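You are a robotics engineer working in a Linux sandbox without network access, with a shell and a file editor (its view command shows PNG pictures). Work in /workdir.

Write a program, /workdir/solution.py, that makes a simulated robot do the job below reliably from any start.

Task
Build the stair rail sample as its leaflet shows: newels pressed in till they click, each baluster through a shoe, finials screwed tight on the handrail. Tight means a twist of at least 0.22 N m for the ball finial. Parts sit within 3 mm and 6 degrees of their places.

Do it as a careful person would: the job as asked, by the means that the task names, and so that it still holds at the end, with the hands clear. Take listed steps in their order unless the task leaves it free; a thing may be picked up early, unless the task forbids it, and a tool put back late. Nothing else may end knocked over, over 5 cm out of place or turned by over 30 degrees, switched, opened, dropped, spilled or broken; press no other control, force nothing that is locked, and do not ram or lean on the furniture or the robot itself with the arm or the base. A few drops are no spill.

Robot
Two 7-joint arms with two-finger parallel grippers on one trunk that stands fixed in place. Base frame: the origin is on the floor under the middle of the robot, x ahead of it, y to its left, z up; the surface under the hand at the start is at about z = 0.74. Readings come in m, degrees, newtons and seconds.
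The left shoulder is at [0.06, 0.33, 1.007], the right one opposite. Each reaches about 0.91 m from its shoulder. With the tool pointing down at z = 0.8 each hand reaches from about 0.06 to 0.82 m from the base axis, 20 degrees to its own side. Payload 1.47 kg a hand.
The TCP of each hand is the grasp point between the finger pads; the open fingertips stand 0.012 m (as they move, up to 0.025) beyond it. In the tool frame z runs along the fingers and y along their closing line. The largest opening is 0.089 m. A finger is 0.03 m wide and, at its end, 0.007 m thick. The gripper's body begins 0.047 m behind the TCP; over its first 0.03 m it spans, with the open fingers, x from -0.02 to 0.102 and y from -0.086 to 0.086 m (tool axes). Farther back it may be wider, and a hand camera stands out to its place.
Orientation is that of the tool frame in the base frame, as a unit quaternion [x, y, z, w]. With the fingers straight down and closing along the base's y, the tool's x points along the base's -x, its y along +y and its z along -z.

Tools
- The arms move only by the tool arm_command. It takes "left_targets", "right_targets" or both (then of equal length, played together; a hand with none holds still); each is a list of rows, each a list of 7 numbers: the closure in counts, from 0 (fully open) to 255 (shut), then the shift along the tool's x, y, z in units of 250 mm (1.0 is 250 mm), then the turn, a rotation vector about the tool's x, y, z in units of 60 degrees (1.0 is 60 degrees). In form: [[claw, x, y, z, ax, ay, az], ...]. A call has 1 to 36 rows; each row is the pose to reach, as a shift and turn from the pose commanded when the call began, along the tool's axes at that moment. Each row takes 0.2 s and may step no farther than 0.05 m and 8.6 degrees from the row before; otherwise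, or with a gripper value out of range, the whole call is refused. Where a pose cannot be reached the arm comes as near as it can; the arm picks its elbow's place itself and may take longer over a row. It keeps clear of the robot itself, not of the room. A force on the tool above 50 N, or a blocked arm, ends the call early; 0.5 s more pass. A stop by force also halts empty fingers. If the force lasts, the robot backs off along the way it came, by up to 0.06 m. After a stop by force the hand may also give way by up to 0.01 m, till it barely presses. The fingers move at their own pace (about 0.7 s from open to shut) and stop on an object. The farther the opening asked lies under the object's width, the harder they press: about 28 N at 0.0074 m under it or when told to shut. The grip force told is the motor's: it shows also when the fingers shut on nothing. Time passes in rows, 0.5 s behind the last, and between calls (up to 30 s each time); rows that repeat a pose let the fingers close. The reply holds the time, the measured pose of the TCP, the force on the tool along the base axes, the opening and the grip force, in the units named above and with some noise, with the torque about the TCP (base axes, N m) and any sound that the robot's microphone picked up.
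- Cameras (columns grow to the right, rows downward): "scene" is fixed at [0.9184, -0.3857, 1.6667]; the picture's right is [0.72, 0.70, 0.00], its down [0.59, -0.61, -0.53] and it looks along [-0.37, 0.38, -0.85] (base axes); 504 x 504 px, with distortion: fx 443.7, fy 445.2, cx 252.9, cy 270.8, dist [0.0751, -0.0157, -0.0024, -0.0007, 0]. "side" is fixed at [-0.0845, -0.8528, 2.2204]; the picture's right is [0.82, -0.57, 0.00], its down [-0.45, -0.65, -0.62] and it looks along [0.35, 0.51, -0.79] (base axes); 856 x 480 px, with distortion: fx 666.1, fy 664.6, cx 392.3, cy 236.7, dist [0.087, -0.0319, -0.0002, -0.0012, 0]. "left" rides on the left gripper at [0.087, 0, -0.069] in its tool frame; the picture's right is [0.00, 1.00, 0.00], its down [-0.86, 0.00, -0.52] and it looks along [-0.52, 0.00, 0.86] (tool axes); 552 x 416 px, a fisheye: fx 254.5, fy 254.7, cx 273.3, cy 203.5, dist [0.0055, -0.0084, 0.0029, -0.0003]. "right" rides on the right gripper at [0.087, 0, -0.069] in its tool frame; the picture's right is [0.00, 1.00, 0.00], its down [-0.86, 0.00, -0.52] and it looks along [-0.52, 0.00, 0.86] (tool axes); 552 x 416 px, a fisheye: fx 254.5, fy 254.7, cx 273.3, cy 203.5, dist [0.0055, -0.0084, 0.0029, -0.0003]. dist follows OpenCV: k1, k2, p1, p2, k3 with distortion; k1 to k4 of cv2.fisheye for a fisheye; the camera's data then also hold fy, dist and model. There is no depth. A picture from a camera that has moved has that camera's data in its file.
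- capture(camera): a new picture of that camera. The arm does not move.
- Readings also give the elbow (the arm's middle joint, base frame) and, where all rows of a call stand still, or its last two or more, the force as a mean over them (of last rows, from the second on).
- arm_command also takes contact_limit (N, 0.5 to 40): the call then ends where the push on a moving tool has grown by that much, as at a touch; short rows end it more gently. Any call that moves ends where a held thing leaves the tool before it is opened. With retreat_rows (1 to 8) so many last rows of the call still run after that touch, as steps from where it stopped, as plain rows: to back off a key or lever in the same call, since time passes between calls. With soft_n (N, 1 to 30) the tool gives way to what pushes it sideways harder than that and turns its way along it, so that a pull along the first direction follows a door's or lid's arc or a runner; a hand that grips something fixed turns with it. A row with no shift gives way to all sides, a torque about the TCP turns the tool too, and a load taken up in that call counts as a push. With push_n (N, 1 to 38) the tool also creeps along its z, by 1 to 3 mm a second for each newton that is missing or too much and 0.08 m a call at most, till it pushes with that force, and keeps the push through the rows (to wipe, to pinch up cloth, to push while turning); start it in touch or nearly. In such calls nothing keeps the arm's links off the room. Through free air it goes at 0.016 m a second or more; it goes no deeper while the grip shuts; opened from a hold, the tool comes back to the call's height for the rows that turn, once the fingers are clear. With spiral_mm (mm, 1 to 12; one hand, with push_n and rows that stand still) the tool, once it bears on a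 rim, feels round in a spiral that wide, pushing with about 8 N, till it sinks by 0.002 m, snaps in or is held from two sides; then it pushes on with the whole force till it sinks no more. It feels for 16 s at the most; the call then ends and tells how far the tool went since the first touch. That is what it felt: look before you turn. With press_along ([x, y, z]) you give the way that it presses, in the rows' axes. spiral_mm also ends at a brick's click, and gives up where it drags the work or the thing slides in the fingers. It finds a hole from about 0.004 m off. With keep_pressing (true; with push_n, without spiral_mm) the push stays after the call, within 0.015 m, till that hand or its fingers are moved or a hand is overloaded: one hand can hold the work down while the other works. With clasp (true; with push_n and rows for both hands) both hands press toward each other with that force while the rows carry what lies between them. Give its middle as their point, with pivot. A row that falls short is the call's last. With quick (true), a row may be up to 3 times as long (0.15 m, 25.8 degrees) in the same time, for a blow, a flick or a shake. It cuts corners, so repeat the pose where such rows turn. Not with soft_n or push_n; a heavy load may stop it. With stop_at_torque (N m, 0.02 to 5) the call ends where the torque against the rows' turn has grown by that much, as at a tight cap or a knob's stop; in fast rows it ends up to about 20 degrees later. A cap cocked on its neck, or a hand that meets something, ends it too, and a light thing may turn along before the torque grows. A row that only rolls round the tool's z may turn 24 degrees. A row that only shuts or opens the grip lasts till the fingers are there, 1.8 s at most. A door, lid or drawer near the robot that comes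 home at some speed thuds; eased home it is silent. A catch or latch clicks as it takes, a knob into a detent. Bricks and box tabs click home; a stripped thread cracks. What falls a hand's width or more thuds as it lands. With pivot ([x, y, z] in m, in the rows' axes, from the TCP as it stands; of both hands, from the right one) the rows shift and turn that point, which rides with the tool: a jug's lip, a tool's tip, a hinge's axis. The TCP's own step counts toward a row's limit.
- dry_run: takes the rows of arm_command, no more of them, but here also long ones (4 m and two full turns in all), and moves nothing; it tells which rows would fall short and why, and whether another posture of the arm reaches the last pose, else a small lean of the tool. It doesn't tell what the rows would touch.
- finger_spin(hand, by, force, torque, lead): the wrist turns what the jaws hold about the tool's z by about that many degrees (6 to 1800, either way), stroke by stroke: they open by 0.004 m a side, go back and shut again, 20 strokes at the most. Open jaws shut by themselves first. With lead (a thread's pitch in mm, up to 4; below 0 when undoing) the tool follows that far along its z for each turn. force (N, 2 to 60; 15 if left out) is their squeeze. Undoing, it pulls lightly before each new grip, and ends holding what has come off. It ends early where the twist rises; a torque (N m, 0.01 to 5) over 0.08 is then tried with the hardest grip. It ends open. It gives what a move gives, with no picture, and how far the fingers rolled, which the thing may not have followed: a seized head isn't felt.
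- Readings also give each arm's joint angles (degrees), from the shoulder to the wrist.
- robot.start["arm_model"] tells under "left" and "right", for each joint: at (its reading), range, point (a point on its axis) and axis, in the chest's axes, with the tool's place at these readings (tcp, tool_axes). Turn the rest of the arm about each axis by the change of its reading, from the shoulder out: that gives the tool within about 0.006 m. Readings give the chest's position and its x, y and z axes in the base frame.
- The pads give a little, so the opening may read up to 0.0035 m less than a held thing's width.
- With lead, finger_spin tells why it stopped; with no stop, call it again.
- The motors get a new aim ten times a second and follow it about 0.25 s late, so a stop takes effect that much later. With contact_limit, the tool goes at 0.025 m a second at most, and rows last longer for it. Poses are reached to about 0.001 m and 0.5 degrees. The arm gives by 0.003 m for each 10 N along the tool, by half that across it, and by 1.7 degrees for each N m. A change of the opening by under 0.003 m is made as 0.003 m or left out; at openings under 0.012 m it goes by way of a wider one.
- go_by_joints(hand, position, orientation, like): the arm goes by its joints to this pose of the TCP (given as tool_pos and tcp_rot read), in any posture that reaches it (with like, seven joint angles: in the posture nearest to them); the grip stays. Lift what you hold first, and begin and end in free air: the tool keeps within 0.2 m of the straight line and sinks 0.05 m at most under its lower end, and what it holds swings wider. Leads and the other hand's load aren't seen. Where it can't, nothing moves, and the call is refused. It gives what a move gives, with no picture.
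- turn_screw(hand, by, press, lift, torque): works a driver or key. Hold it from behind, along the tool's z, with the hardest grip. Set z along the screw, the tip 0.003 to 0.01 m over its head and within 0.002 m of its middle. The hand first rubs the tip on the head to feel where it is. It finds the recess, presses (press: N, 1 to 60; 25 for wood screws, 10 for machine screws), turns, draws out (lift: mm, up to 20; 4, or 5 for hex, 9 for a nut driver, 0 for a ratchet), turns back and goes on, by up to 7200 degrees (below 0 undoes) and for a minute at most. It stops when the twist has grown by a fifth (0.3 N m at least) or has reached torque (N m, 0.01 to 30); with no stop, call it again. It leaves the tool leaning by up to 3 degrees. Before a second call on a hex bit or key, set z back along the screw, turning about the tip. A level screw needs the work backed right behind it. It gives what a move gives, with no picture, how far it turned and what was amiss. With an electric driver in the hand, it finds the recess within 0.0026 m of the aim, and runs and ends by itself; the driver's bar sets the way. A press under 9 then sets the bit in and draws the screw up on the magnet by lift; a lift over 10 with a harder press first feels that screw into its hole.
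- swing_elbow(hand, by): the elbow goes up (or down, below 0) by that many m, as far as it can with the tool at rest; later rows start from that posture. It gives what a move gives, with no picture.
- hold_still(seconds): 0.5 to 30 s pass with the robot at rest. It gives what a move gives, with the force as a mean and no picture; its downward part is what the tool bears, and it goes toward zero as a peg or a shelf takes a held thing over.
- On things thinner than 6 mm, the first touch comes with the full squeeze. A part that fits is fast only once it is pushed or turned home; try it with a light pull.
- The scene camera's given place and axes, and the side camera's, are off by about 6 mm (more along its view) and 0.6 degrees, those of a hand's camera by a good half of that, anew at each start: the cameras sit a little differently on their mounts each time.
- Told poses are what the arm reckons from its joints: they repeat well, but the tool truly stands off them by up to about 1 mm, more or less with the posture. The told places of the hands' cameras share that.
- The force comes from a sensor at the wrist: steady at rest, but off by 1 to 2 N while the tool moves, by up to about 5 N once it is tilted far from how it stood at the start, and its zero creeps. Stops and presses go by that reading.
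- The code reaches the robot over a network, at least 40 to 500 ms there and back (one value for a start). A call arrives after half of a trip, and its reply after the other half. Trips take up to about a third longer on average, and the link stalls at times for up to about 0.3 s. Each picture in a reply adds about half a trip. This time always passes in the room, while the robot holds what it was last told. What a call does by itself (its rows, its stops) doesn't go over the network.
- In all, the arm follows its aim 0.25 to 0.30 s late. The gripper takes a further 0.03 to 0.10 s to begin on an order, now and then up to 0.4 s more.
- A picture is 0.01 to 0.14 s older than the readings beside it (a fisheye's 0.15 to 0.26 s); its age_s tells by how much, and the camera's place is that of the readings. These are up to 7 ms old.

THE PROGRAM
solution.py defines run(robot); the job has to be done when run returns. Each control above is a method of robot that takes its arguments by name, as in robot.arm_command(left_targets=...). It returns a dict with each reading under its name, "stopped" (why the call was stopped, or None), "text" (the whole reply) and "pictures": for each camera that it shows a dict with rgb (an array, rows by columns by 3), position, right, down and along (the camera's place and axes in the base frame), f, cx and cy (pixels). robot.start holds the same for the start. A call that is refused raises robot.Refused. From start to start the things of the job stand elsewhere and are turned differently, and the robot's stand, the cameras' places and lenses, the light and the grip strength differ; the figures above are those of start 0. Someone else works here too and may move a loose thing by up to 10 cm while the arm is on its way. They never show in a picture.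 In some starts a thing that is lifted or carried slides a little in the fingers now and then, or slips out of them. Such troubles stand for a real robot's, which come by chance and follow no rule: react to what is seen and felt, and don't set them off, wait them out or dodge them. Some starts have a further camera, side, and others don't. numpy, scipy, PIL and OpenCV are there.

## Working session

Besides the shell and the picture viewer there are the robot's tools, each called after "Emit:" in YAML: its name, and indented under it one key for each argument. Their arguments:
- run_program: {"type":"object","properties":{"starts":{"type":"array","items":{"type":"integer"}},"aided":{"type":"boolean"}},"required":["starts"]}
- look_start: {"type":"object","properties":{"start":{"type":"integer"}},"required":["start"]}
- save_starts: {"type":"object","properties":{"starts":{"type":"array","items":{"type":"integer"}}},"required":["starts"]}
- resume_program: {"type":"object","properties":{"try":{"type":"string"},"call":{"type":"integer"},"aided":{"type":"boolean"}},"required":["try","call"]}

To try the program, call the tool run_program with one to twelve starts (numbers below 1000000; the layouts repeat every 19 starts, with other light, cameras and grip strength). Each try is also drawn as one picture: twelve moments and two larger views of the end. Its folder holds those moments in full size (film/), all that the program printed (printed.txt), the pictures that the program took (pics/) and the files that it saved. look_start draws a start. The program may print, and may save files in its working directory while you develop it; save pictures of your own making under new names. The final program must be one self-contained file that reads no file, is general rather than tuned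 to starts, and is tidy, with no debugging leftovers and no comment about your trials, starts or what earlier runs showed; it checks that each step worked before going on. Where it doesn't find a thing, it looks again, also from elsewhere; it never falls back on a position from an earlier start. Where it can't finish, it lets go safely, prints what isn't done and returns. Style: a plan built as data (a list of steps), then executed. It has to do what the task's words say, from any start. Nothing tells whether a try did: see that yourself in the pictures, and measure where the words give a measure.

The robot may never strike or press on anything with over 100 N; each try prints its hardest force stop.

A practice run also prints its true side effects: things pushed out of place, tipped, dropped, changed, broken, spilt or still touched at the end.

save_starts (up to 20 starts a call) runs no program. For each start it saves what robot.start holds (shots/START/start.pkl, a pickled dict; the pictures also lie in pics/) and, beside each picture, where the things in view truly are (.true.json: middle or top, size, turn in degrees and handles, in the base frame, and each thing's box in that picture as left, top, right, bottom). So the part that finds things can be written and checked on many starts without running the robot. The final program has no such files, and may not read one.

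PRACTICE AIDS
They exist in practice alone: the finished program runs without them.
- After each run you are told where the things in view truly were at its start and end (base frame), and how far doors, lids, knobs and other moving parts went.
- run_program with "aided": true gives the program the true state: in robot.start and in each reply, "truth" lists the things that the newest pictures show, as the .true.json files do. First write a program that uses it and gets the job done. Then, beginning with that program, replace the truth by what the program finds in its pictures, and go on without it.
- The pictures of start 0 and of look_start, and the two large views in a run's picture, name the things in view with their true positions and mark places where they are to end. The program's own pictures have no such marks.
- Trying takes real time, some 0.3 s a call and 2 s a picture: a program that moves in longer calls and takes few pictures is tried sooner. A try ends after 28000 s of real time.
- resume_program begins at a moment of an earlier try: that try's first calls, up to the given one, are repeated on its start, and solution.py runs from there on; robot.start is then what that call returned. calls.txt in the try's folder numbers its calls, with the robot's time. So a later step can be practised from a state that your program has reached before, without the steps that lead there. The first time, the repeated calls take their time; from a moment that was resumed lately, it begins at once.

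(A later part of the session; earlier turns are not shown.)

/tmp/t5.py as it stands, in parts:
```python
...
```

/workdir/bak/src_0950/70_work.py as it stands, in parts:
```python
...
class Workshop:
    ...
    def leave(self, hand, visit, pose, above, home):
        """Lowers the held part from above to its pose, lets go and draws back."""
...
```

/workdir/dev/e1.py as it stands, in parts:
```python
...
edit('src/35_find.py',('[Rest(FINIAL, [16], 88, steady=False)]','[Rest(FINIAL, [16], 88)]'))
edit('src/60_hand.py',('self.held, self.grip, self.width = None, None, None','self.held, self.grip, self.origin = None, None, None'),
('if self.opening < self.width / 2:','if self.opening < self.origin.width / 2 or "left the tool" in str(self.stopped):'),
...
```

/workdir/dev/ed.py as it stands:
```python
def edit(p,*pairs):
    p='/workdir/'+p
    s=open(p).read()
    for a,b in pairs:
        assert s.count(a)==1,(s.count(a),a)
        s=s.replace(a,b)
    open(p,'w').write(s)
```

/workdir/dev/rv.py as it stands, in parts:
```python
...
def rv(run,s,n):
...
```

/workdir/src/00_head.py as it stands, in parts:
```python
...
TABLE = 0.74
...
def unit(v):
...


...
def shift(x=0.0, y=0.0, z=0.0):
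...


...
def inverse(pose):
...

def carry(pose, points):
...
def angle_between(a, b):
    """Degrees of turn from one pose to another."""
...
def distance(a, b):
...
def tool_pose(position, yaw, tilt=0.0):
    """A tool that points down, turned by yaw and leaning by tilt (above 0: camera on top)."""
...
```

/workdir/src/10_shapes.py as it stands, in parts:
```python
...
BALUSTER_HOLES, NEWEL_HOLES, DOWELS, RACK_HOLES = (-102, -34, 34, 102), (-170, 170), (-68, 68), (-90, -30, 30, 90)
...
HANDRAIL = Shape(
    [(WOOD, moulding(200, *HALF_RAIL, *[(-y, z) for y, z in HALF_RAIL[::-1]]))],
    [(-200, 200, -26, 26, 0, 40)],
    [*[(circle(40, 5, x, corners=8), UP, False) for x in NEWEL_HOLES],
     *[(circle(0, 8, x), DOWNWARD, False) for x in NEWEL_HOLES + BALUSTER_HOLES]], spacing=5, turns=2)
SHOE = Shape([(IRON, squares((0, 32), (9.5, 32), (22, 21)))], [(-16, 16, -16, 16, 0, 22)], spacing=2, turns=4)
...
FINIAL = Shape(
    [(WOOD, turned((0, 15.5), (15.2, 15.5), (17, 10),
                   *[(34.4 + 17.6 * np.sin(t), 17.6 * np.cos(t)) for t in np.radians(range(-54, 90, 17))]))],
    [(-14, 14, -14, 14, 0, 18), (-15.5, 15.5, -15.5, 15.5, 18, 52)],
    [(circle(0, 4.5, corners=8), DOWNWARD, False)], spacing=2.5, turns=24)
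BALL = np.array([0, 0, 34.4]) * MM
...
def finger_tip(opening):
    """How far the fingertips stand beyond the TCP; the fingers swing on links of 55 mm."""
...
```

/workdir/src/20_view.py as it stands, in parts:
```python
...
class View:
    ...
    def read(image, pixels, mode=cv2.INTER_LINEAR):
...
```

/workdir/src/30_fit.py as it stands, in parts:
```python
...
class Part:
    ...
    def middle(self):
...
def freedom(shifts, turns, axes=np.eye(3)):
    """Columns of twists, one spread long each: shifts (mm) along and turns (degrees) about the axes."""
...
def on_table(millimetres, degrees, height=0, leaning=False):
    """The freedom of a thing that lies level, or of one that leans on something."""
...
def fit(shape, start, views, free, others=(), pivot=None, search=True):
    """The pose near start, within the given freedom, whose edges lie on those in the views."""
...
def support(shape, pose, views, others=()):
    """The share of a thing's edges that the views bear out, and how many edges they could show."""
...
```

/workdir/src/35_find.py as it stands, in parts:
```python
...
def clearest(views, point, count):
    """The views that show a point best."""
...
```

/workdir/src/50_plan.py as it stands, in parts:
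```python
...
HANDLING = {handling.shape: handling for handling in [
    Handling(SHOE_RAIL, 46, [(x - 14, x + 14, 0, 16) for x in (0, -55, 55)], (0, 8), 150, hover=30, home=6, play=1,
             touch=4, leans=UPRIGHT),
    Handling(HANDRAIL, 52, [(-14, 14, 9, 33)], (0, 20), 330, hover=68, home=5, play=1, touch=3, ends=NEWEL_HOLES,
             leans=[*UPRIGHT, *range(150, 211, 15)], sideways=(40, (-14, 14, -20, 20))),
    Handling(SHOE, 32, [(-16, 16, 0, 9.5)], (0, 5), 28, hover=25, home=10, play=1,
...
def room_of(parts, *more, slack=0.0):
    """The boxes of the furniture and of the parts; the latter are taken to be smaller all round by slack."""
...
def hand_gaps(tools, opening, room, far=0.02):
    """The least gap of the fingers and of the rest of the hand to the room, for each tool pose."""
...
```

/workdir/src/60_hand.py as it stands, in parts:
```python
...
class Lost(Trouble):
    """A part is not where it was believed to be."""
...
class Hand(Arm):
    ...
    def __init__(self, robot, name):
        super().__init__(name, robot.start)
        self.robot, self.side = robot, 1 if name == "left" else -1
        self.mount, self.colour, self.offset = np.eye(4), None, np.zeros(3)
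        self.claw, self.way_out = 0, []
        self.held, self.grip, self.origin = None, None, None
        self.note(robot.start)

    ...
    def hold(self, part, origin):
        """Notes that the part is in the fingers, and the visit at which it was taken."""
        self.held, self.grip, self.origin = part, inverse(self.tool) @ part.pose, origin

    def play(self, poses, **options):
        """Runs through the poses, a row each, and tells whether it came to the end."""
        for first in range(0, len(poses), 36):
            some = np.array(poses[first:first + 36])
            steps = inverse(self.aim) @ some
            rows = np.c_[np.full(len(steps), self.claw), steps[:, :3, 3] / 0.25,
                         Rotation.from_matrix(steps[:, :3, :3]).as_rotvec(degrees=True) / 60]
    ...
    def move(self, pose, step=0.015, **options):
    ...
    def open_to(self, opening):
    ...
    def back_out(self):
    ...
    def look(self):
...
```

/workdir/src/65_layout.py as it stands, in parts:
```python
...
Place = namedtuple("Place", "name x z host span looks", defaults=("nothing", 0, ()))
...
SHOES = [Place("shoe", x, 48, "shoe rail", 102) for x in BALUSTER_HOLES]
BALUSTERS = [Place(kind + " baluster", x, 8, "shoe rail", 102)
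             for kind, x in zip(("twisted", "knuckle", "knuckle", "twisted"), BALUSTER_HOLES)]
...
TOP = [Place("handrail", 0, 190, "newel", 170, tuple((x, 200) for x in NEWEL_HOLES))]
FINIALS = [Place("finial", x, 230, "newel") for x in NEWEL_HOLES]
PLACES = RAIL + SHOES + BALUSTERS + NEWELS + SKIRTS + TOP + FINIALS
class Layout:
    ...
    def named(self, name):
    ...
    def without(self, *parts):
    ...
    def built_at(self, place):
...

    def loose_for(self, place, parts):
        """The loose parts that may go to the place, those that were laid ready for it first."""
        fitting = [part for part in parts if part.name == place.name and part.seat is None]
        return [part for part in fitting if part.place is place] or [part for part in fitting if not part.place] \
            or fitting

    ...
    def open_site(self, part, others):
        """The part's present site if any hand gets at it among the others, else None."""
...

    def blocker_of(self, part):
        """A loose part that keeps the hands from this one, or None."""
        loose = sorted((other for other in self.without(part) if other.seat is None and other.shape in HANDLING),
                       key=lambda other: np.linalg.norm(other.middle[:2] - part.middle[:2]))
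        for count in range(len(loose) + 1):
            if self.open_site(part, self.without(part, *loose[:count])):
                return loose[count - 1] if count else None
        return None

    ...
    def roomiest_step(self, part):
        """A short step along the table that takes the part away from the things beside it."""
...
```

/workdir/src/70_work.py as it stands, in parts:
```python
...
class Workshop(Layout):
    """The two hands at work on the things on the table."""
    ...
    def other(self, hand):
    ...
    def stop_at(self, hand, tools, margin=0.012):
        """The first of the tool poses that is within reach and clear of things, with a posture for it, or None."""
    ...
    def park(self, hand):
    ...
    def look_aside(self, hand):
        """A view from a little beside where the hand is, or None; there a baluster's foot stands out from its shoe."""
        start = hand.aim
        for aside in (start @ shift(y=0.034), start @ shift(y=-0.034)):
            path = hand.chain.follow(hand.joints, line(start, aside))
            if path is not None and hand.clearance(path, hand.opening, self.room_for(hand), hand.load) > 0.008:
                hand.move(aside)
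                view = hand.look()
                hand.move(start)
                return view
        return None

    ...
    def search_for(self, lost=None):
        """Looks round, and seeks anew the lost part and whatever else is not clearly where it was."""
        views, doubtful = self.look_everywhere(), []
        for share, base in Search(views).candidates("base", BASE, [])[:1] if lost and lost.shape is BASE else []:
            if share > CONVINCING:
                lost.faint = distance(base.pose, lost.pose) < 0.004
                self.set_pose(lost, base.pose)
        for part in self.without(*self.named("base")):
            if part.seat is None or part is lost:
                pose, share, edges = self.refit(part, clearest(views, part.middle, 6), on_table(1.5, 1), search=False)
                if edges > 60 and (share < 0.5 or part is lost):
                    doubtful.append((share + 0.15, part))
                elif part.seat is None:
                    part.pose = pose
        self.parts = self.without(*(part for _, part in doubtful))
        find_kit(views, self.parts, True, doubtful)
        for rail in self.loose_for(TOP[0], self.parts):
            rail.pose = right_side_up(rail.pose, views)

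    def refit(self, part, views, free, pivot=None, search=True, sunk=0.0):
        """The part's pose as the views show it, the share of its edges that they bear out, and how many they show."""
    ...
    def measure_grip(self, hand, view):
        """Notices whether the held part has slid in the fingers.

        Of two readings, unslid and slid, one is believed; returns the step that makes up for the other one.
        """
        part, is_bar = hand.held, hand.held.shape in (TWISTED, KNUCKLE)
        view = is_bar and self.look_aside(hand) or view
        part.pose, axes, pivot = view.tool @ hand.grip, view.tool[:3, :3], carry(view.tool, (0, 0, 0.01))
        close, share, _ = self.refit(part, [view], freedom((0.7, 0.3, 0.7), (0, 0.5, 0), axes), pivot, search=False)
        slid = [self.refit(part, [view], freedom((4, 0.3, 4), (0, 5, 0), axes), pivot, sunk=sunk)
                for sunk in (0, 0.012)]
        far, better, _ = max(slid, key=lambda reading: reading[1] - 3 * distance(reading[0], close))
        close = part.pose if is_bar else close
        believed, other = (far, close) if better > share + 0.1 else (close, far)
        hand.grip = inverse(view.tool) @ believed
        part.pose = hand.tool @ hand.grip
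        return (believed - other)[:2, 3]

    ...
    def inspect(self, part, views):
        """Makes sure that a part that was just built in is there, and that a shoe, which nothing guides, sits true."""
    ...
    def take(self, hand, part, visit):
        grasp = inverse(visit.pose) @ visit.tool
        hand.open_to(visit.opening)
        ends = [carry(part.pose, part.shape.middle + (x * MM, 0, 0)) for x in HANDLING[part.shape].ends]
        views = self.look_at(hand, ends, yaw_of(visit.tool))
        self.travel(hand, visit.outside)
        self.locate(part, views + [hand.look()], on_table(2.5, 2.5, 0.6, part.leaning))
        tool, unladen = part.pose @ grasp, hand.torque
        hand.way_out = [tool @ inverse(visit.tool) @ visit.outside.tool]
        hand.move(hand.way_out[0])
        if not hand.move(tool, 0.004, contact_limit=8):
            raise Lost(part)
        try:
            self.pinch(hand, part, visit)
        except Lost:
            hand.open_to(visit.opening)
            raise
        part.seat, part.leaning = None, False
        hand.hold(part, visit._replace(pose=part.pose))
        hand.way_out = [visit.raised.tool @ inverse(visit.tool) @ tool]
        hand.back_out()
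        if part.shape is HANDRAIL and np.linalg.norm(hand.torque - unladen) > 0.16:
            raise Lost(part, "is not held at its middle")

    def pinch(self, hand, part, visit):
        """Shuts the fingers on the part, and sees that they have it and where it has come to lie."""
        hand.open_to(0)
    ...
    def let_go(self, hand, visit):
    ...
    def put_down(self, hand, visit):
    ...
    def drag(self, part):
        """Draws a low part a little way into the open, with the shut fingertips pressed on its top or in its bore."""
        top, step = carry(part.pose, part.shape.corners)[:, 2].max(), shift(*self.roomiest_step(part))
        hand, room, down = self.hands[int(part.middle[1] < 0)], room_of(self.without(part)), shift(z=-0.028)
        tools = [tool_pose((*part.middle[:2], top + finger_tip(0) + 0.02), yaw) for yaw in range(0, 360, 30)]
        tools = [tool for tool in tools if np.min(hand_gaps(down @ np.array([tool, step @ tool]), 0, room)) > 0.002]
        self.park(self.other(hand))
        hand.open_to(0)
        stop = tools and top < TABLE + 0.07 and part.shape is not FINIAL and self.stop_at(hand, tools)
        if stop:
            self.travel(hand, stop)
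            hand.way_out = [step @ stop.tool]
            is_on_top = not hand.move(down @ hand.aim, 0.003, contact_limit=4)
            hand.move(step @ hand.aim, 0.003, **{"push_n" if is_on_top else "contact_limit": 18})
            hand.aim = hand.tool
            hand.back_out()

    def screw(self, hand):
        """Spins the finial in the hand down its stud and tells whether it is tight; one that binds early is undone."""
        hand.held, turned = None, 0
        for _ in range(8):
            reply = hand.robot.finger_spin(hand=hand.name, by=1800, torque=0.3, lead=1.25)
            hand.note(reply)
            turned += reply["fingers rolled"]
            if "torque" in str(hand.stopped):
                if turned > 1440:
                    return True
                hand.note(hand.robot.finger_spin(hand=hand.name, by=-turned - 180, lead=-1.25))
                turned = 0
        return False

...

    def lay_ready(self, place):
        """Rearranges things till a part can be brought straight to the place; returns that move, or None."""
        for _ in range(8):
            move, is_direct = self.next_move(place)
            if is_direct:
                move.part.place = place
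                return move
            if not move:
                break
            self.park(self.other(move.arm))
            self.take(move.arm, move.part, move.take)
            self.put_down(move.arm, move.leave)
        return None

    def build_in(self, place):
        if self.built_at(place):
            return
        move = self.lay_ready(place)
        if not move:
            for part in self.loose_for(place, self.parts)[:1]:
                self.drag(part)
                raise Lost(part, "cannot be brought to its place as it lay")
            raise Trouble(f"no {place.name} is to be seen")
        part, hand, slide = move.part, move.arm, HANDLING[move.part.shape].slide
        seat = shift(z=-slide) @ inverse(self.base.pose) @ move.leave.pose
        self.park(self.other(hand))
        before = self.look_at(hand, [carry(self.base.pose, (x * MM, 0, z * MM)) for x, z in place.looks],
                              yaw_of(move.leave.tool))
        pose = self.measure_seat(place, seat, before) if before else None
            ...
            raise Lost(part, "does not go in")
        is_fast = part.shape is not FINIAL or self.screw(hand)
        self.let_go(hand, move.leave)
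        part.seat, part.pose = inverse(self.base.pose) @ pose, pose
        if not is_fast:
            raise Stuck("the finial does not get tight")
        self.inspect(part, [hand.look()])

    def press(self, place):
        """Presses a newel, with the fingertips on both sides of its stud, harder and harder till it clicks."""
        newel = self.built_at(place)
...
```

View /workdir/v/a.png

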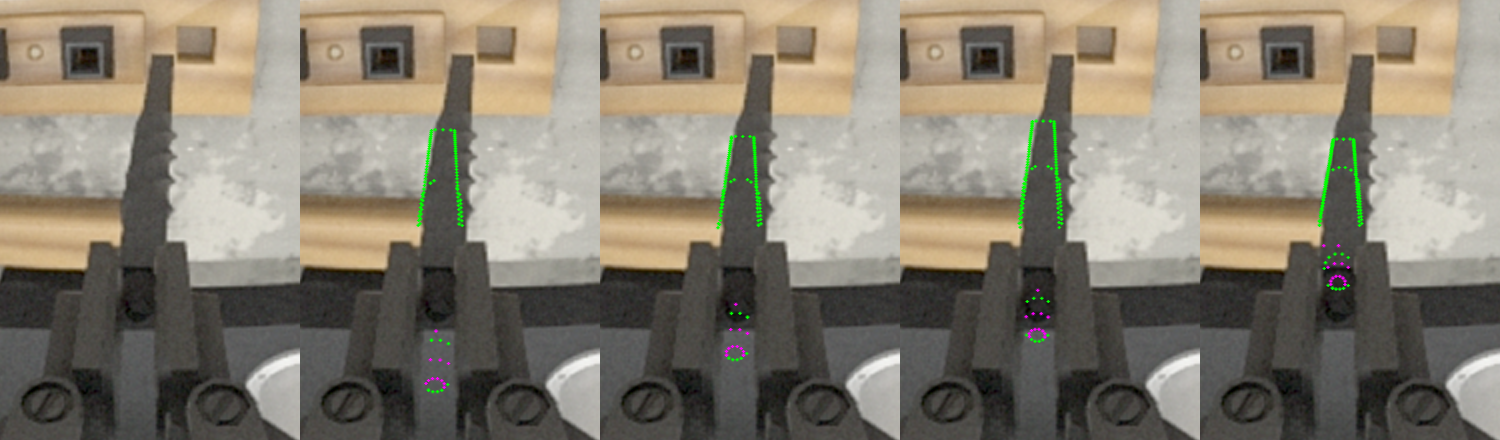

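```bash
cd /workdir; sed -n 69,222p src/35_find.py; cat >> /tmp/t5.py <<'E'
print()
for n in (219,222):
  v=rv(18,71,n);part=v.held;others=[p for p in v.parts if p is not part];p0=part.pose;axes,pivot=v.tool[:3,:3],carry(v.tool,(0,0,0.01))
  T=min((t for t in v.d['truth'] if 'twisted' in t['name']),key=lambda t:np.linalg.norm(t['centre']-part.middle))
  for sunk in (0,.012,.024,.036):
    p=fit(part.shape,shift(z=-sunk)@p0,[v],freedom((4,.3,4),(3,3,0),axes),others,pivot)
    print(n,sunk,((carry(p,part.shape.middle)-T['centre'])*1000).round(1),round(angle_between(p,p0),1),np.round(support(part.shape,p,[v],others),2))
E
python3 /tmp/t5.py | tail -8
```

```text
class Search:
    """Looks for things in a set of views: stencils on level slices of the room suggest, edges decide."""
    STEP = 0.002
    SLOPES = np.array(list(itertools.product(np.linspace(-0.6, 0.6, 61), repeat=2)))

    def __init__(self, views, area=AREA):
        self.views, self.area, self.slices = views, area, {}

    def slice(self, height):
        if height not in self.slices:
            grid = table_grid(self.STEP, TABLE + height * MM, self.area)
            total, weights = 0, 0.02
            for view in self.views:
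                pixels = view.project(grid)
                weight = np.clip(-unit(grid - view.eye)[..., 2:] - 0.4, 0, 1) ** 2
                weight *= view.shows(pixels)[..., None]
                total, weights = total + stuff_of(view.read(view.tones, pixels)) * weight, weights + weight
            self.slices[height] = (total / weights).astype(np.float32)
        return self.slices[height]

    def suggestions(self, rest, count, known, lift):
        """Poses on the table at which the thing's sections, lifted by so many millimetres, match the slices best.

        They keep away from the known things; with a lift, only from those of the same stuff.
        """
        coarse = 2 if rest.reach > 0.13 else 1
        step = self.STEP * coarse
        maps = [cv2.blur(self.slice(height + lift)[..., rest.shape.material], (2 * coarse - 1,) * 2)[::coarse, ::coarse]
                for height in rest.heights]
        stencils = [rest.stencil(height, step) for height in rest.heights]
        period, size = 360 / rest.turns, stencils[0].shape
        yaws = np.linspace(0, period, int(np.ceil(period / min(15, np.degrees(2 * step / rest.reach)))), False)
        best, best_yaw = np.full(maps[0].shape, -1.0), np.zeros(maps[0].shape)
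        for yaw in yaws:
            spin = cv2.getRotationMatrix2D((size[0] // 2, size[0] // 2), yaw, 1)
            score = sum(cv2.filter2D(image, -1, cv2.warpAffine(stencil, spin, size), borderType=cv2.BORDER_REPLICATE)
                        for image, stencil in zip(maps, stencils)) / len(maps)
            best_yaw[score > best], best = yaw, np.maximum(best, score)
        heart = (np.argwhere(stencils[0] > 0).mean(0) - size[0] // 2) * step
        reversed_ = shift(*2 * heart) @ turn("z", 180)
        best[best < cv2.dilate(best, np.ones((7, 7)))] = -1
        for other in (other for other in known if not lift or other.shape.material == rest.shape.material):
            corners = (carry(other.pose, other.shape.corners)[:, :2] - self.area[:, 0]) / step
            cv2.fillConvexPoly(best, cv2.convexHull(corners[:, ::-1].round().astype(np.int32)), -1.0)
        for _ in range(count):
            u, v = np.unravel_index(best.argmax(), best.shape)
            if best[u, v] < 0.08:
                return
            x, y = self.area[:, 0] + np.array([u, v]) * step
            yield rest.at(x, y, best_yaw[u, v])
            if rest.turns == 1:
                yield shift(x, y) @ turn("z", best_yaw[u, v]) @ reversed_ @ rest.pose
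            cv2.circle(best, (int(v), int(u)), int(max(0.02, rest.reach / 3) / step), -1.0, -1)

    def bedded(self, shape, pose, known):
        """The pose in which a thing comes to rest, tilting as it must, when it is lowered onto the known things."""
        points, middle = carry(pose, shape.points[::len(shape.points) // 400 + 1]), carry(pose, shape.middle)
        room = joined(placed(part.pose, part.shape.boxes) for part in known)
        tops = room[0][:, 2, 3] + np.sum(np.abs(room[0][:, 2, :3]) * room[1], 1)
        under = np.any([point_gaps(points * (1, 1, 0) + (0, 0, TABLE + z), room) == 0 for z in (0.008, 0.024, 0.04)], 0)
        ground = np.where(under & (tops < TABLE + 0.075), tops, TABLE).max(1)
        lifts = (ground - points[:, 2] - self.SLOPES @ (points - middle)[:, :2].T).max(1)
        best = np.argmin(lifts + 0.006 * np.linalg.norm(self.SLOPES, axis=1))
        return nudged(pose, np.r_[0, 0, lifts[best], np.arctan(self.SLOPES[best, ::-1]) * (1, -1), 0], middle)

    def guesses(self, rest, count, known, fallen):
        """Rough poses of a thing at rest, and whether it leans: on the table and, if fallen, on other things."""
        for lift in () if not rest.heights else (0, 18, 36) if fallen else (0,):
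            poses = self.suggestions(rest, 5 * count, known, lift)
            beds = ((pose, self.bedded(rest.shape, pose, known) if lift else pose) for pose in poses)
            free = ((bed, angle_between(pose, bed) > 1) for pose, bed in beds
                    if (distance(pose, bed) > 0.003 or not lift) and not overlaps(rest.shape, bed, known))
            yield from itertools.islice(free, count * (2 if rest.turns == 1 else 1))

    def in_rack(self, name, shape, known, fallen):
        """(support, part) of a baluster standing, or else leaning, in each hole of the rack that is not taken."""
        holes = [part.pose @ shift(x * MM, 0, 6 * MM) for part in known if part.shape is RACK for x in RACK_HOLES]
        for hole, leaning in itertools.product(holes, {False, fallen}):
            if all(distance(hole, part.pose) > 0.01 for part in known):
                views = clearest(self.views, carry(hole, shape.middle), 8)
                free = freedom((1.5, 1.5, 0), (2.5 * leaning, 2.5 * leaning, 0.5))
                pose = fit(shape, hole, views, free, known, hole[:3, 3])
                likely = 1.1 if leaning else 1.25
                yield support(shape, pose, views, known)[0] * likely, Part(name, shape, pose, leaning)

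    def candidates(self, name, shape, known, fallen=False, count=6):
        """(support, part) for places where the thing may be, clear of the known things, the best first."""
        found = list(self.in_rack(name, shape, known, fallen)) if shape in (TWISTED, KNUCKLE) else []
        for rest in RESTS[shape][0] + (RESTS[shape][1] if fallen else []):
            for pose, leaning in self.guesses(rest, count, known, fallen and shape in HANDLING):
                views = clearest(self.views, carry(pose, shape.middle), 6)
                doubt = 8 if shape is LEAFLET else 5
                pose = fit(shape, pose, views, on_table(doubt, np.degrees(doubt * MM / rest.reach), 0, leaning), known)
                if shape is FINIAL and rest.turns == 1:
                    pose = fit(shape, swung_round(pose, views, known), views, on_table(2, 10), known)
                share, edges = support(shape, pose, views, known)
                likely = (1 if rest in RESTS[shape][0] else 0.9) * (0.9 if leaning else 1)
                if not overlaps(shape, pose, known):
                    found.append((share * min(1, edges / 40) * likely, Part(name, shape, pose, leaning)))
        return sorted(found, key=lambda item: -item[0])


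def swung_round(pose, views, known):
    """A lying finial turned about its ball to where the views show its collar."""
    ball = carry(pose, BALL)
    return max((nudged(pose, np.radians([0, 0, 0, 0, 0, yaw]), ball) for yaw in range(0, 360, 20)),
               key=lambda tried: support(FINIAL, tried, views, known)[0])


def right_side_up(pose, views):
    """A handrail's pose, turned over if the views show its other face on top; only its underside has six holes."""
    is_upright = pose[2, 2] > 0
    spots = np.array([[(x + beside, 0, 40 * is_upright) for beside in (0, 17)] for x in BALUSTER_HOLES]) * MM
    has_holes = np.median([np.diff(view.read(view.tones, view.project(carry(pose, spots)))[..., 0])
                           for view in clearest(views, pose[:3, 3], 6)]) > 0.2
    return pose @ shift(z=0.04) @ turn("x", 180) if abs(pose[2, 2]) > 0.7 and has_holes == is_upright else pose


# What lies on the table, the most telling first: (name, shape, how many).
KIT = [("base", BASE, 1), ("leaflet", LEAFLET, 1), ("handrail", HANDRAIL, 1), ("shoe rail", SHOE_RAIL, 1),
       ("newel stand", STAND, 1), ("oak newel", OAK_NEWEL, 1), ("rack", RACK, 1),
       ("white newel", WHITE_NEWEL, 1), ("oak skirt", OAK_SKIRT, 1), ("white skirt", WHITE_SKIRT, 1),
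       ("finial", FINIAL, 2), ("shoe", SHOE, 4), ("twisted baluster", TWISTED, 2), ("knuckle baluster", KNUCKLE, 2)]
KIT_SIZE = sum(count for _, _, count in KIT)
CONVINCING = 0.38


def find_kit(views, known, fallen=False, doubtful=()):
    """Adds to the known things whatever the views show of the rest.

    Look-alikes compete for the same spots, and new finds with the doubtful old ones, given as (support, part).
    """
    search = Search(views)
    for _, alike in itertools.groupby(KIT, key=lambda entry: entry[0].split()[-1]):
        missing, options, found = {}, [], []
        for name, shape, count in alike:
            missing[shape] = count - sum(part.shape is shape for part in known)
            options += [option for option in doubtful if option[1].shape is shape]
            options += search.candidates(name, shape, known, fallen, missing[shape] + 6) if missing[shape] else []
        for share, part in sorted(options, key=lambda option: -option[0]):
            if missing[part.shape] and share > CONVINCING and not overlaps(part.shape, part.pose, found):
                found.append(part)
                missing[part.shape] -= 1
        known += found


def overlaps(shape, pose, others, depth=0.01):
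    if not others:
        return False
    return gaps(*placed(pose, shape.boxes), joined(placed(o.pose, o.shape.boxes) for o in others)).min() < -depth

219 0 [ 8.5  0.5 21.9] 8.3 [  0.34 129.92]
219 0.012 [ 8.1  0.2 12.6] 7.3 [  0.42 128.95]
219 0.024 [ 7.7 -0.1  2.2] 6.0 [  0.4  126.78]
219 0.036 [ 1.7 -0.3 -3. ] 3.4 [  0.38 115.35]
222 0 [ 2.4  1.2 27.9] 3.4 [  0.33 110.49]
222 0.012 [ 3.3  0.5 17.5] 3.3 [  0.42 115.5 ]
222 0.024 [2.3 0.1 7.1] 3.3 [  0.42 115.77]
222 0.036 [ 0.9 -0.6 -7.3] 4.1 [  0.38 116.95]
```

```bash
cd /workdir; export OMP_NUM_THREADS=1 OPENBLAS_NUM_THREADS=1; python3 - <<'E'
import sys;sys.path.insert(0,'dev')
from ed import edit
edit('src/60_hand.py',
('''        self.held, self.grip, self.origin = None, None, None
''','''        self.held, self.grip, self.origin, self.pinched = None, None, None, 0.0
'''),
('''        self.held, self.grip, self.origin = part, inverse(self.tool) @ part.pose, origin
''','''        self.held, self.grip, self.origin = part, inverse(self.tool) @ part.pose, origin
        self.pinched = min(self.opening, origin.width)

    @property
    def has_slid(self):
        """Whether the fingers have closed on a thinner piece of what they hold."""
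        return self.opening < self.pinched - 0.002
'''))
edit('src/65_layout.py',
('''FINIALS = [Place("finial", x, 230, "newel") for x in NEWEL_HOLES]''','''FINIALS = [Place("finial", x, 230, "handrail", 170) for x in NEWEL_HOLES]'''),
('''    def blocker_of(self, part):
        """A loose part that keeps the hands from this one, or None."""
        loose = sorted((other for other in self.without(part) if other.seat is None and other.shape in HANDLING),
                       key=lambda other: np.linalg.norm(other.middle[:2] - part.middle[:2]))
''','''    def loose_beside(self, part):
        """The other parts that are not yet built in, the nearest first."""
        return sorted((other for other in self.without(part) if other.seat is None and other.shape in HANDLING),
                      key=lambda other: np.linalg.norm(other.middle[:2] - part.middle[:2]))

    def is_hemmed_in(self, part):
        """Whether the things that stay where they are keep the hands from the part."""
        return not self.open_site(part, self.without(part, *self.loose_beside(part)))

    def blocker_of(self, part):
        """A loose part that keeps the hands from this one, or None."""
        loose = self.loose_beside(part)
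'''),
('''    def loose_for(self, place, parts):''','''    def bare_shoes(self):
        """The shoes on the rail that no baluster holds yet."""
        return [self.built_at(shoe) for shoe, baluster in zip(SHOES, BALUSTERS)
                if self.built_at(shoe) and not self.built_at(baluster)]

    def loose_for(self, place, parts):'''))
edit('src/70_work.py',
('''        for part in self.without(*self.named("base")):
            if part.seat is None or part is lost:
''','''        for shoe in self.bare_shoes():
            pose, share, edges = self.refit(shoe, clearest(views, shoe.middle, 6), on_table(4, 8))
            if edges > 60 and (share < 0.25 or distance(pose, shoe.pose) > 0.004 or angle_between(pose, shoe.pose) > 8):
                shoe.pose, shoe.seat = pose, None
        for part in self.without(*self.named("base")):
            if part.seat is None or part is lost:
'''),
('''        slid = [self.refit(part, [view], freedom((4, 0.3, 4), (0, 5, 0), axes), pivot, sunk=sunk)
                for sunk in (0, 0.012)]
''','''        hangs_by_pin = is_bar and hand.has_slid
        free = freedom((4, 0.3, 4), (3, 3, 0) if hangs_by_pin else (0, 5, 0), axes)
        slid = [self.refit(part, [view], free, pivot, sunk=sunk) for sunk in ((0.025,) if hangs_by_pin else (0, 0.012))]
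'''),
('''        hand.back_out()
        if part.shape is HANDRAIL and np.linalg.norm''','''        hand.back_out()
        if hand.has_slid:
            hand.move(tool, 0.004, contact_limit=4)
            self.let_go(hand, visit)
            raise Lost(part, "slid in the fingers")
        if part.shape is HANDRAIL and np.linalg.norm'''),
('''        """Draws a low part a little way into the open, with the shut fingertips pressed on its top or in its bore."""
        top, step = carry(part.pose, part.shape.corners)[:, 2].max(), shift(*self.roomiest_step(part))
        hand, room, down = self.hands[int(part.middle[1] < 0)], room_of(self.without(part)), shift(z=-0.028)
        tools = [tool_pose((*part.middle[:2], top + finger_tip(0) + 0.02), yaw) for yaw in range(0, 360, 30)]
        tools = [tool for tool in tools if np.min(hand_gaps(down @ np.array([tool, step @ tool]), 0, room)) > 0.002]
        self.park(self.other(hand))
        hand.open_to(0)
        stop = tools and top < TABLE + 0.07 and part.shape is not FINIAL and self.stop_at(hand, tools)
''','''        """Draws a low part a little way into the open, the fingertips on its top, in its bore or astride its ball."""
        top, step = carry(part.pose, part.shape.corners)[:, 2].max(), shift(*self.roomiest_step(part))
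        hand, room, down = self.hands[int(part.middle[1] < 0)], room_of(self.without(part)), shift(z=-0.028)
        spot, opening = (carry(part.pose, BALL), 0.014) if part.shape is FINIAL else (part.middle, 0)
        tools = [tool_pose((*spot[:2], top + finger_tip(opening) + 0.02), yaw) for yaw in range(0, 360, 15)]
        tools = [tool for tool in tools if (not opening or abs(tool[:3, 1] @ unit(step[:3, 3])) > 0.85)
                 and np.min(hand_gaps(down @ np.array([tool, step @ tool]), opening, room)) > 0.002]
        self.park(self.other(hand))
        hand.open_to(opening)
        stop = tools and top < TABLE + 0.07 and self.stop_at(hand, tools)
'''),
('''    def screw(self, hand):
        """Spins the finial in the hand down its stud and tells whether it is tight; one that binds early is undone."""
        hand.held, turned = None, 0
''','''    def centre(self, hand, rest):
        """Gives way to the stud's sideways push on the held finial, which would flick it off as the fingers open."""
        for _ in range(4):
            hand.move(shift(*(hand.force - rest)[:2] / 3000, 0.001) @ hand.aim)
            hand.move(shift(z=-0.005) @ hand.aim, 0.001, contact_limit=4)
            if np.linalg.norm((hand.force - rest)[:2]) < 1:
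                return

    def screw(self, hand, rest):
        """Spins the finial in the hand down its stud and tells whether it is tight; one that binds early is undone."""
        self.centre(hand, rest)
        turned = 0
'''),
('''    def lay_ready(self, place):
        """Rearranges things till a part can be brought straight to the place; returns that move, or None."""
''','''    def lay_ready(self, place, is_due=False):
        """Rearranges things till a part can be brought straight to the place; returns that move, or None."""
'''),
('''            self.put_down(move.arm, move.leave)
        return None
''','''            self.put_down(move.arm, move.leave)
        for part in self.loose_for(place, self.parts)[:1]:
            if is_due or self.is_hemmed_in(part):
                self.drag(part)
                raise Lost(part, "cannot be brought to its place as it lay")
        return None
'''),
('''        move = self.lay_ready(place)
        if not move:
            for part in self.loose_for(place, self.parts)[:1]:
                self.drag(part)
                raise Lost(part, "cannot be brought to its place as it lay")
            raise''','''        move = self.lay_ready(place, is_due=True)
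        if not move:
            raise'''),
('''        view = hand.look()
        hint = self.measure_grip(hand, view)
''','''        view, rest = hand.look(), hand.force
        hint = self.measure_grip(hand, view)
'''),
('''        is_fast = part.shape is not FINIAL or self.screw(hand)
        self.let_go(hand, move.leave)
''','''        is_fast = part.shape is not FINIAL or self.screw(hand, rest)
        strayed = np.linalg.norm((hand.tool - move.leave.tool)[:2, 3])
        self.let_go(hand, move.leave)
'''),
('''        self.inspect(part, [hand.look()])
''','''        self.inspect(part, [hand.look()])
        if strayed > 0.008:
            raise Lost(part, "may have missed its place")
'''))
E
awk 'length>120' src/*.py; python3 build.py; cat dev/dr.py | head -12
cat > /tmp/t6.py <<'E'
import sys;sys.path.insert(0,'/workdir/dev')
from x2 import *
from rv import rv,over,nums
import re,glob
Workshop.refit=RF
E
cat > dev/t_shoes.py <<'E'
import sys;sys.path.insert(0,'/workdir/dev')
from rv import *
import re
for f in sorted(glob.glob('/workdir/runs/01[68]_start*/log.txt')):
    L=open(f).read().splitlines();run,s=map(int,re.findall(r'\d+',f[14:25]))
    for i,l in [(i,l) for i,l in enumerate(L) if '== search_for' in l][:2]:
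        ns=[]
        for x in L[i+1:]:
            if '] look' in x: ns.append(int(re.match(r'\[(\d+)',x).group(1)))
            if ' fit ' in x or '==' in x: break
        if not ns: continue
        V=[rv(run,s,n) for n in ns];parts=V[-1].parts;out=[]
        bal=[p for p in parts if 'baluster' in p.name and p.seat is not None]
        for sh in [p for p in parts if p.name=='shoe' and p.seat is not None]:
            if any(np.linalg.norm((b.pose-sh.pose)[:2,3])<.01 for b in bal) and (run,s)!=(18,71): continue
            oth=[p for p in parts if p is not sh and not ((run,s)==(18,71) and p.name[0]=='t' and p.seat is not None)];vs=clearest(V,sh.middle,6);p=fit(SHOE,sh.pose,vs,on_table(4,8),oth)
            out.append('%.1fmm %.0fdeg %.2f/%d'%(distance(p,sh.pose)*1000,angle_between(p,sh.pose),*support(SHOE,p,vs,oth)))
        if out: print(run,s,*out,sep=' | ',flush=True)
E
timeout 550 python3 dev/t_shoes.py
```

```text
2113 lines
from S import *
COL={0:(0,255,0),1:(255,128,0),2:(255,0,255)}
def draw(view,items,scale=3,crop=None,others=(),gam=1.0):
    im=cv2.resize((255*(np.clip(view.rgb[...,::-1],0,255)/255)**gam).astype(np.uint8),None,fx=scale,fy=scale,interpolation=cv2.INTER_CUBIC)
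    px=[]
    for shape,pose in items:
        o=Outline(shape,pose,view,others,3)
        if not o.count: continue
        px.append(o.pixels)
        for p,k in zip(o.pixels,o.kind):
            cv2.circle(im,tuple(np.round(((p+.5)*scale-.5)*4).astype(int)),5,COL[k],-1,cv2.LINE_AA,2)
    if crop:
16 | 50 | 1.0mm 0deg 0.69/199
16 | 50 | 1.1mm 0deg 0.66/198
16 | 53 | 1.2mm 0deg 0.48/159 | 0.5mm 1deg 0.49/152
16 | 53 | 1.9mm 1deg 0.50/154 | 1.2mm 0deg 0.49/156 | 0.5mm 1deg 0.44/152
16 | 54 | 0.6mm 0deg 0.42/161 | 0.8mm 0deg 0.46/172
16 | 55 | 1.7mm 0deg 0.40/159 | 2.1mm 0deg 0.42/161 | 1.9mm 0deg 0.45/157
16 | 56 | 2.3mm 0deg 0.73/159 | 0.4mm 0deg 0.55/155 | 1.7mm 0deg 0.69/158
16 | 56 | 2.3mm 0deg 0.74/147 | 0.6mm 0deg 0.56/155 | 2.1mm 0deg 0.64/149
16 | 57 | 1.9mm 1deg 0.43/164 | 2.4mm 1deg 0.58/189 | 2.4mm 1deg 0.53/168
16 | 57 | 0.6mm 1deg 0.50/149
16 | 58 | 0.6mm 0deg 0.49/178
16 | 58 | 0.5mm 0deg 0.55/174
16 | 59 | 1.1mm 1deg 0.45/170 | 1.4mm 0deg 0.58/160 | 1.2mm 0deg 0.46/158 | 1.1mm 0deg 0.54/159
16 | 59 | 1.8mm 0deg 0.57/167 | 0.8mm 0deg 0.47/147 | 2.0mm 1deg 0.50/161
18 | 62 | 1.4mm 1deg 0.36/156 | 3.2mm 0deg 0.34/152 | 0.9mm 1deg 0.37/149 | 2.1mm 0deg 0.39/179
18 | 65 | 1.6mm 1deg 0.33/164 | 1.5mm 0deg 0.38/183 | 2.0mm 0deg 0.32/164 | 2.3mm 0deg 0.33/169
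18 | 66 | 2.0mm 3deg 0.36/132
18 | 67 | 3.1mm 0deg 0.59/169 | 0.8mm 1deg 0.41/157 | 3.6mm 1deg 0.44/155 | 0.6mm 1deg 0.38/155
18 | 70 | 1.9mm 1deg 0.64/185
18 | 70 | 1.3mm 0deg 0.69/198 | 1.0mm 1deg 0.51/164 | 1.6mm 1deg 0.56/170
18 | 71 | 10.9mm 3deg 0.60/140 | 0.6mm 1deg 0.54/140 | 2.0mm 0deg 0.42/123 | 0.6mm 1deg 0.50/136
```

```bash
cd /workdir && ls && wc -l src/*.py && awk 'length>120' src/*.py | head && grep -n "0.004" src/70_work.py
```

```text
bak
build.py
dev
log.txt
mont.py
pics
runs
shots
solution.py
src
start0
sv
tr.py
up.py
v
   127 src/00_head.py
   225 src/10_shapes.py
   158 src/20_view.py
   179 src/30_fit.py
   221 src/35_find.py
    92 src/40_chain.py
    87 src/45_arm.py
   228 src/50_plan.py
   148 src/60_hand.py
   172 src/65_layout.py
   476 src/70_work.py
  2113 total
105:                lost.faint = distance(base.pose, lost.pose) < 0.004
109:            if edges > 60 and (share < 0.25 or distance(pose, shoe.pose) > 0.004 or angle_between(pose, shoe.pose) > 8):
197:        if not hand.move(tool, 0.004, contact_limit=8):
209:            hand.move(tool, 0.004, contact_limit=4)
218:        if not -0.004 < hand.opening - visit.width < (0.015 if visit.askew else 0.002):
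247:            hand.move(shift(*spot, -0.004) @ goal, 0.002, contact_limit=handling.touch)
385:        if not hand.move(shift(z=0.008) @ on_top, 0.004, contact_limit=6):
406:            elif hand.clearance(hand.joints[None], hand.opening, self.room_for(hand)) < 0.004:
436:        hand.move(shift(z=-drop) @ hand.aim, 0.004, contact_limit=4)
```

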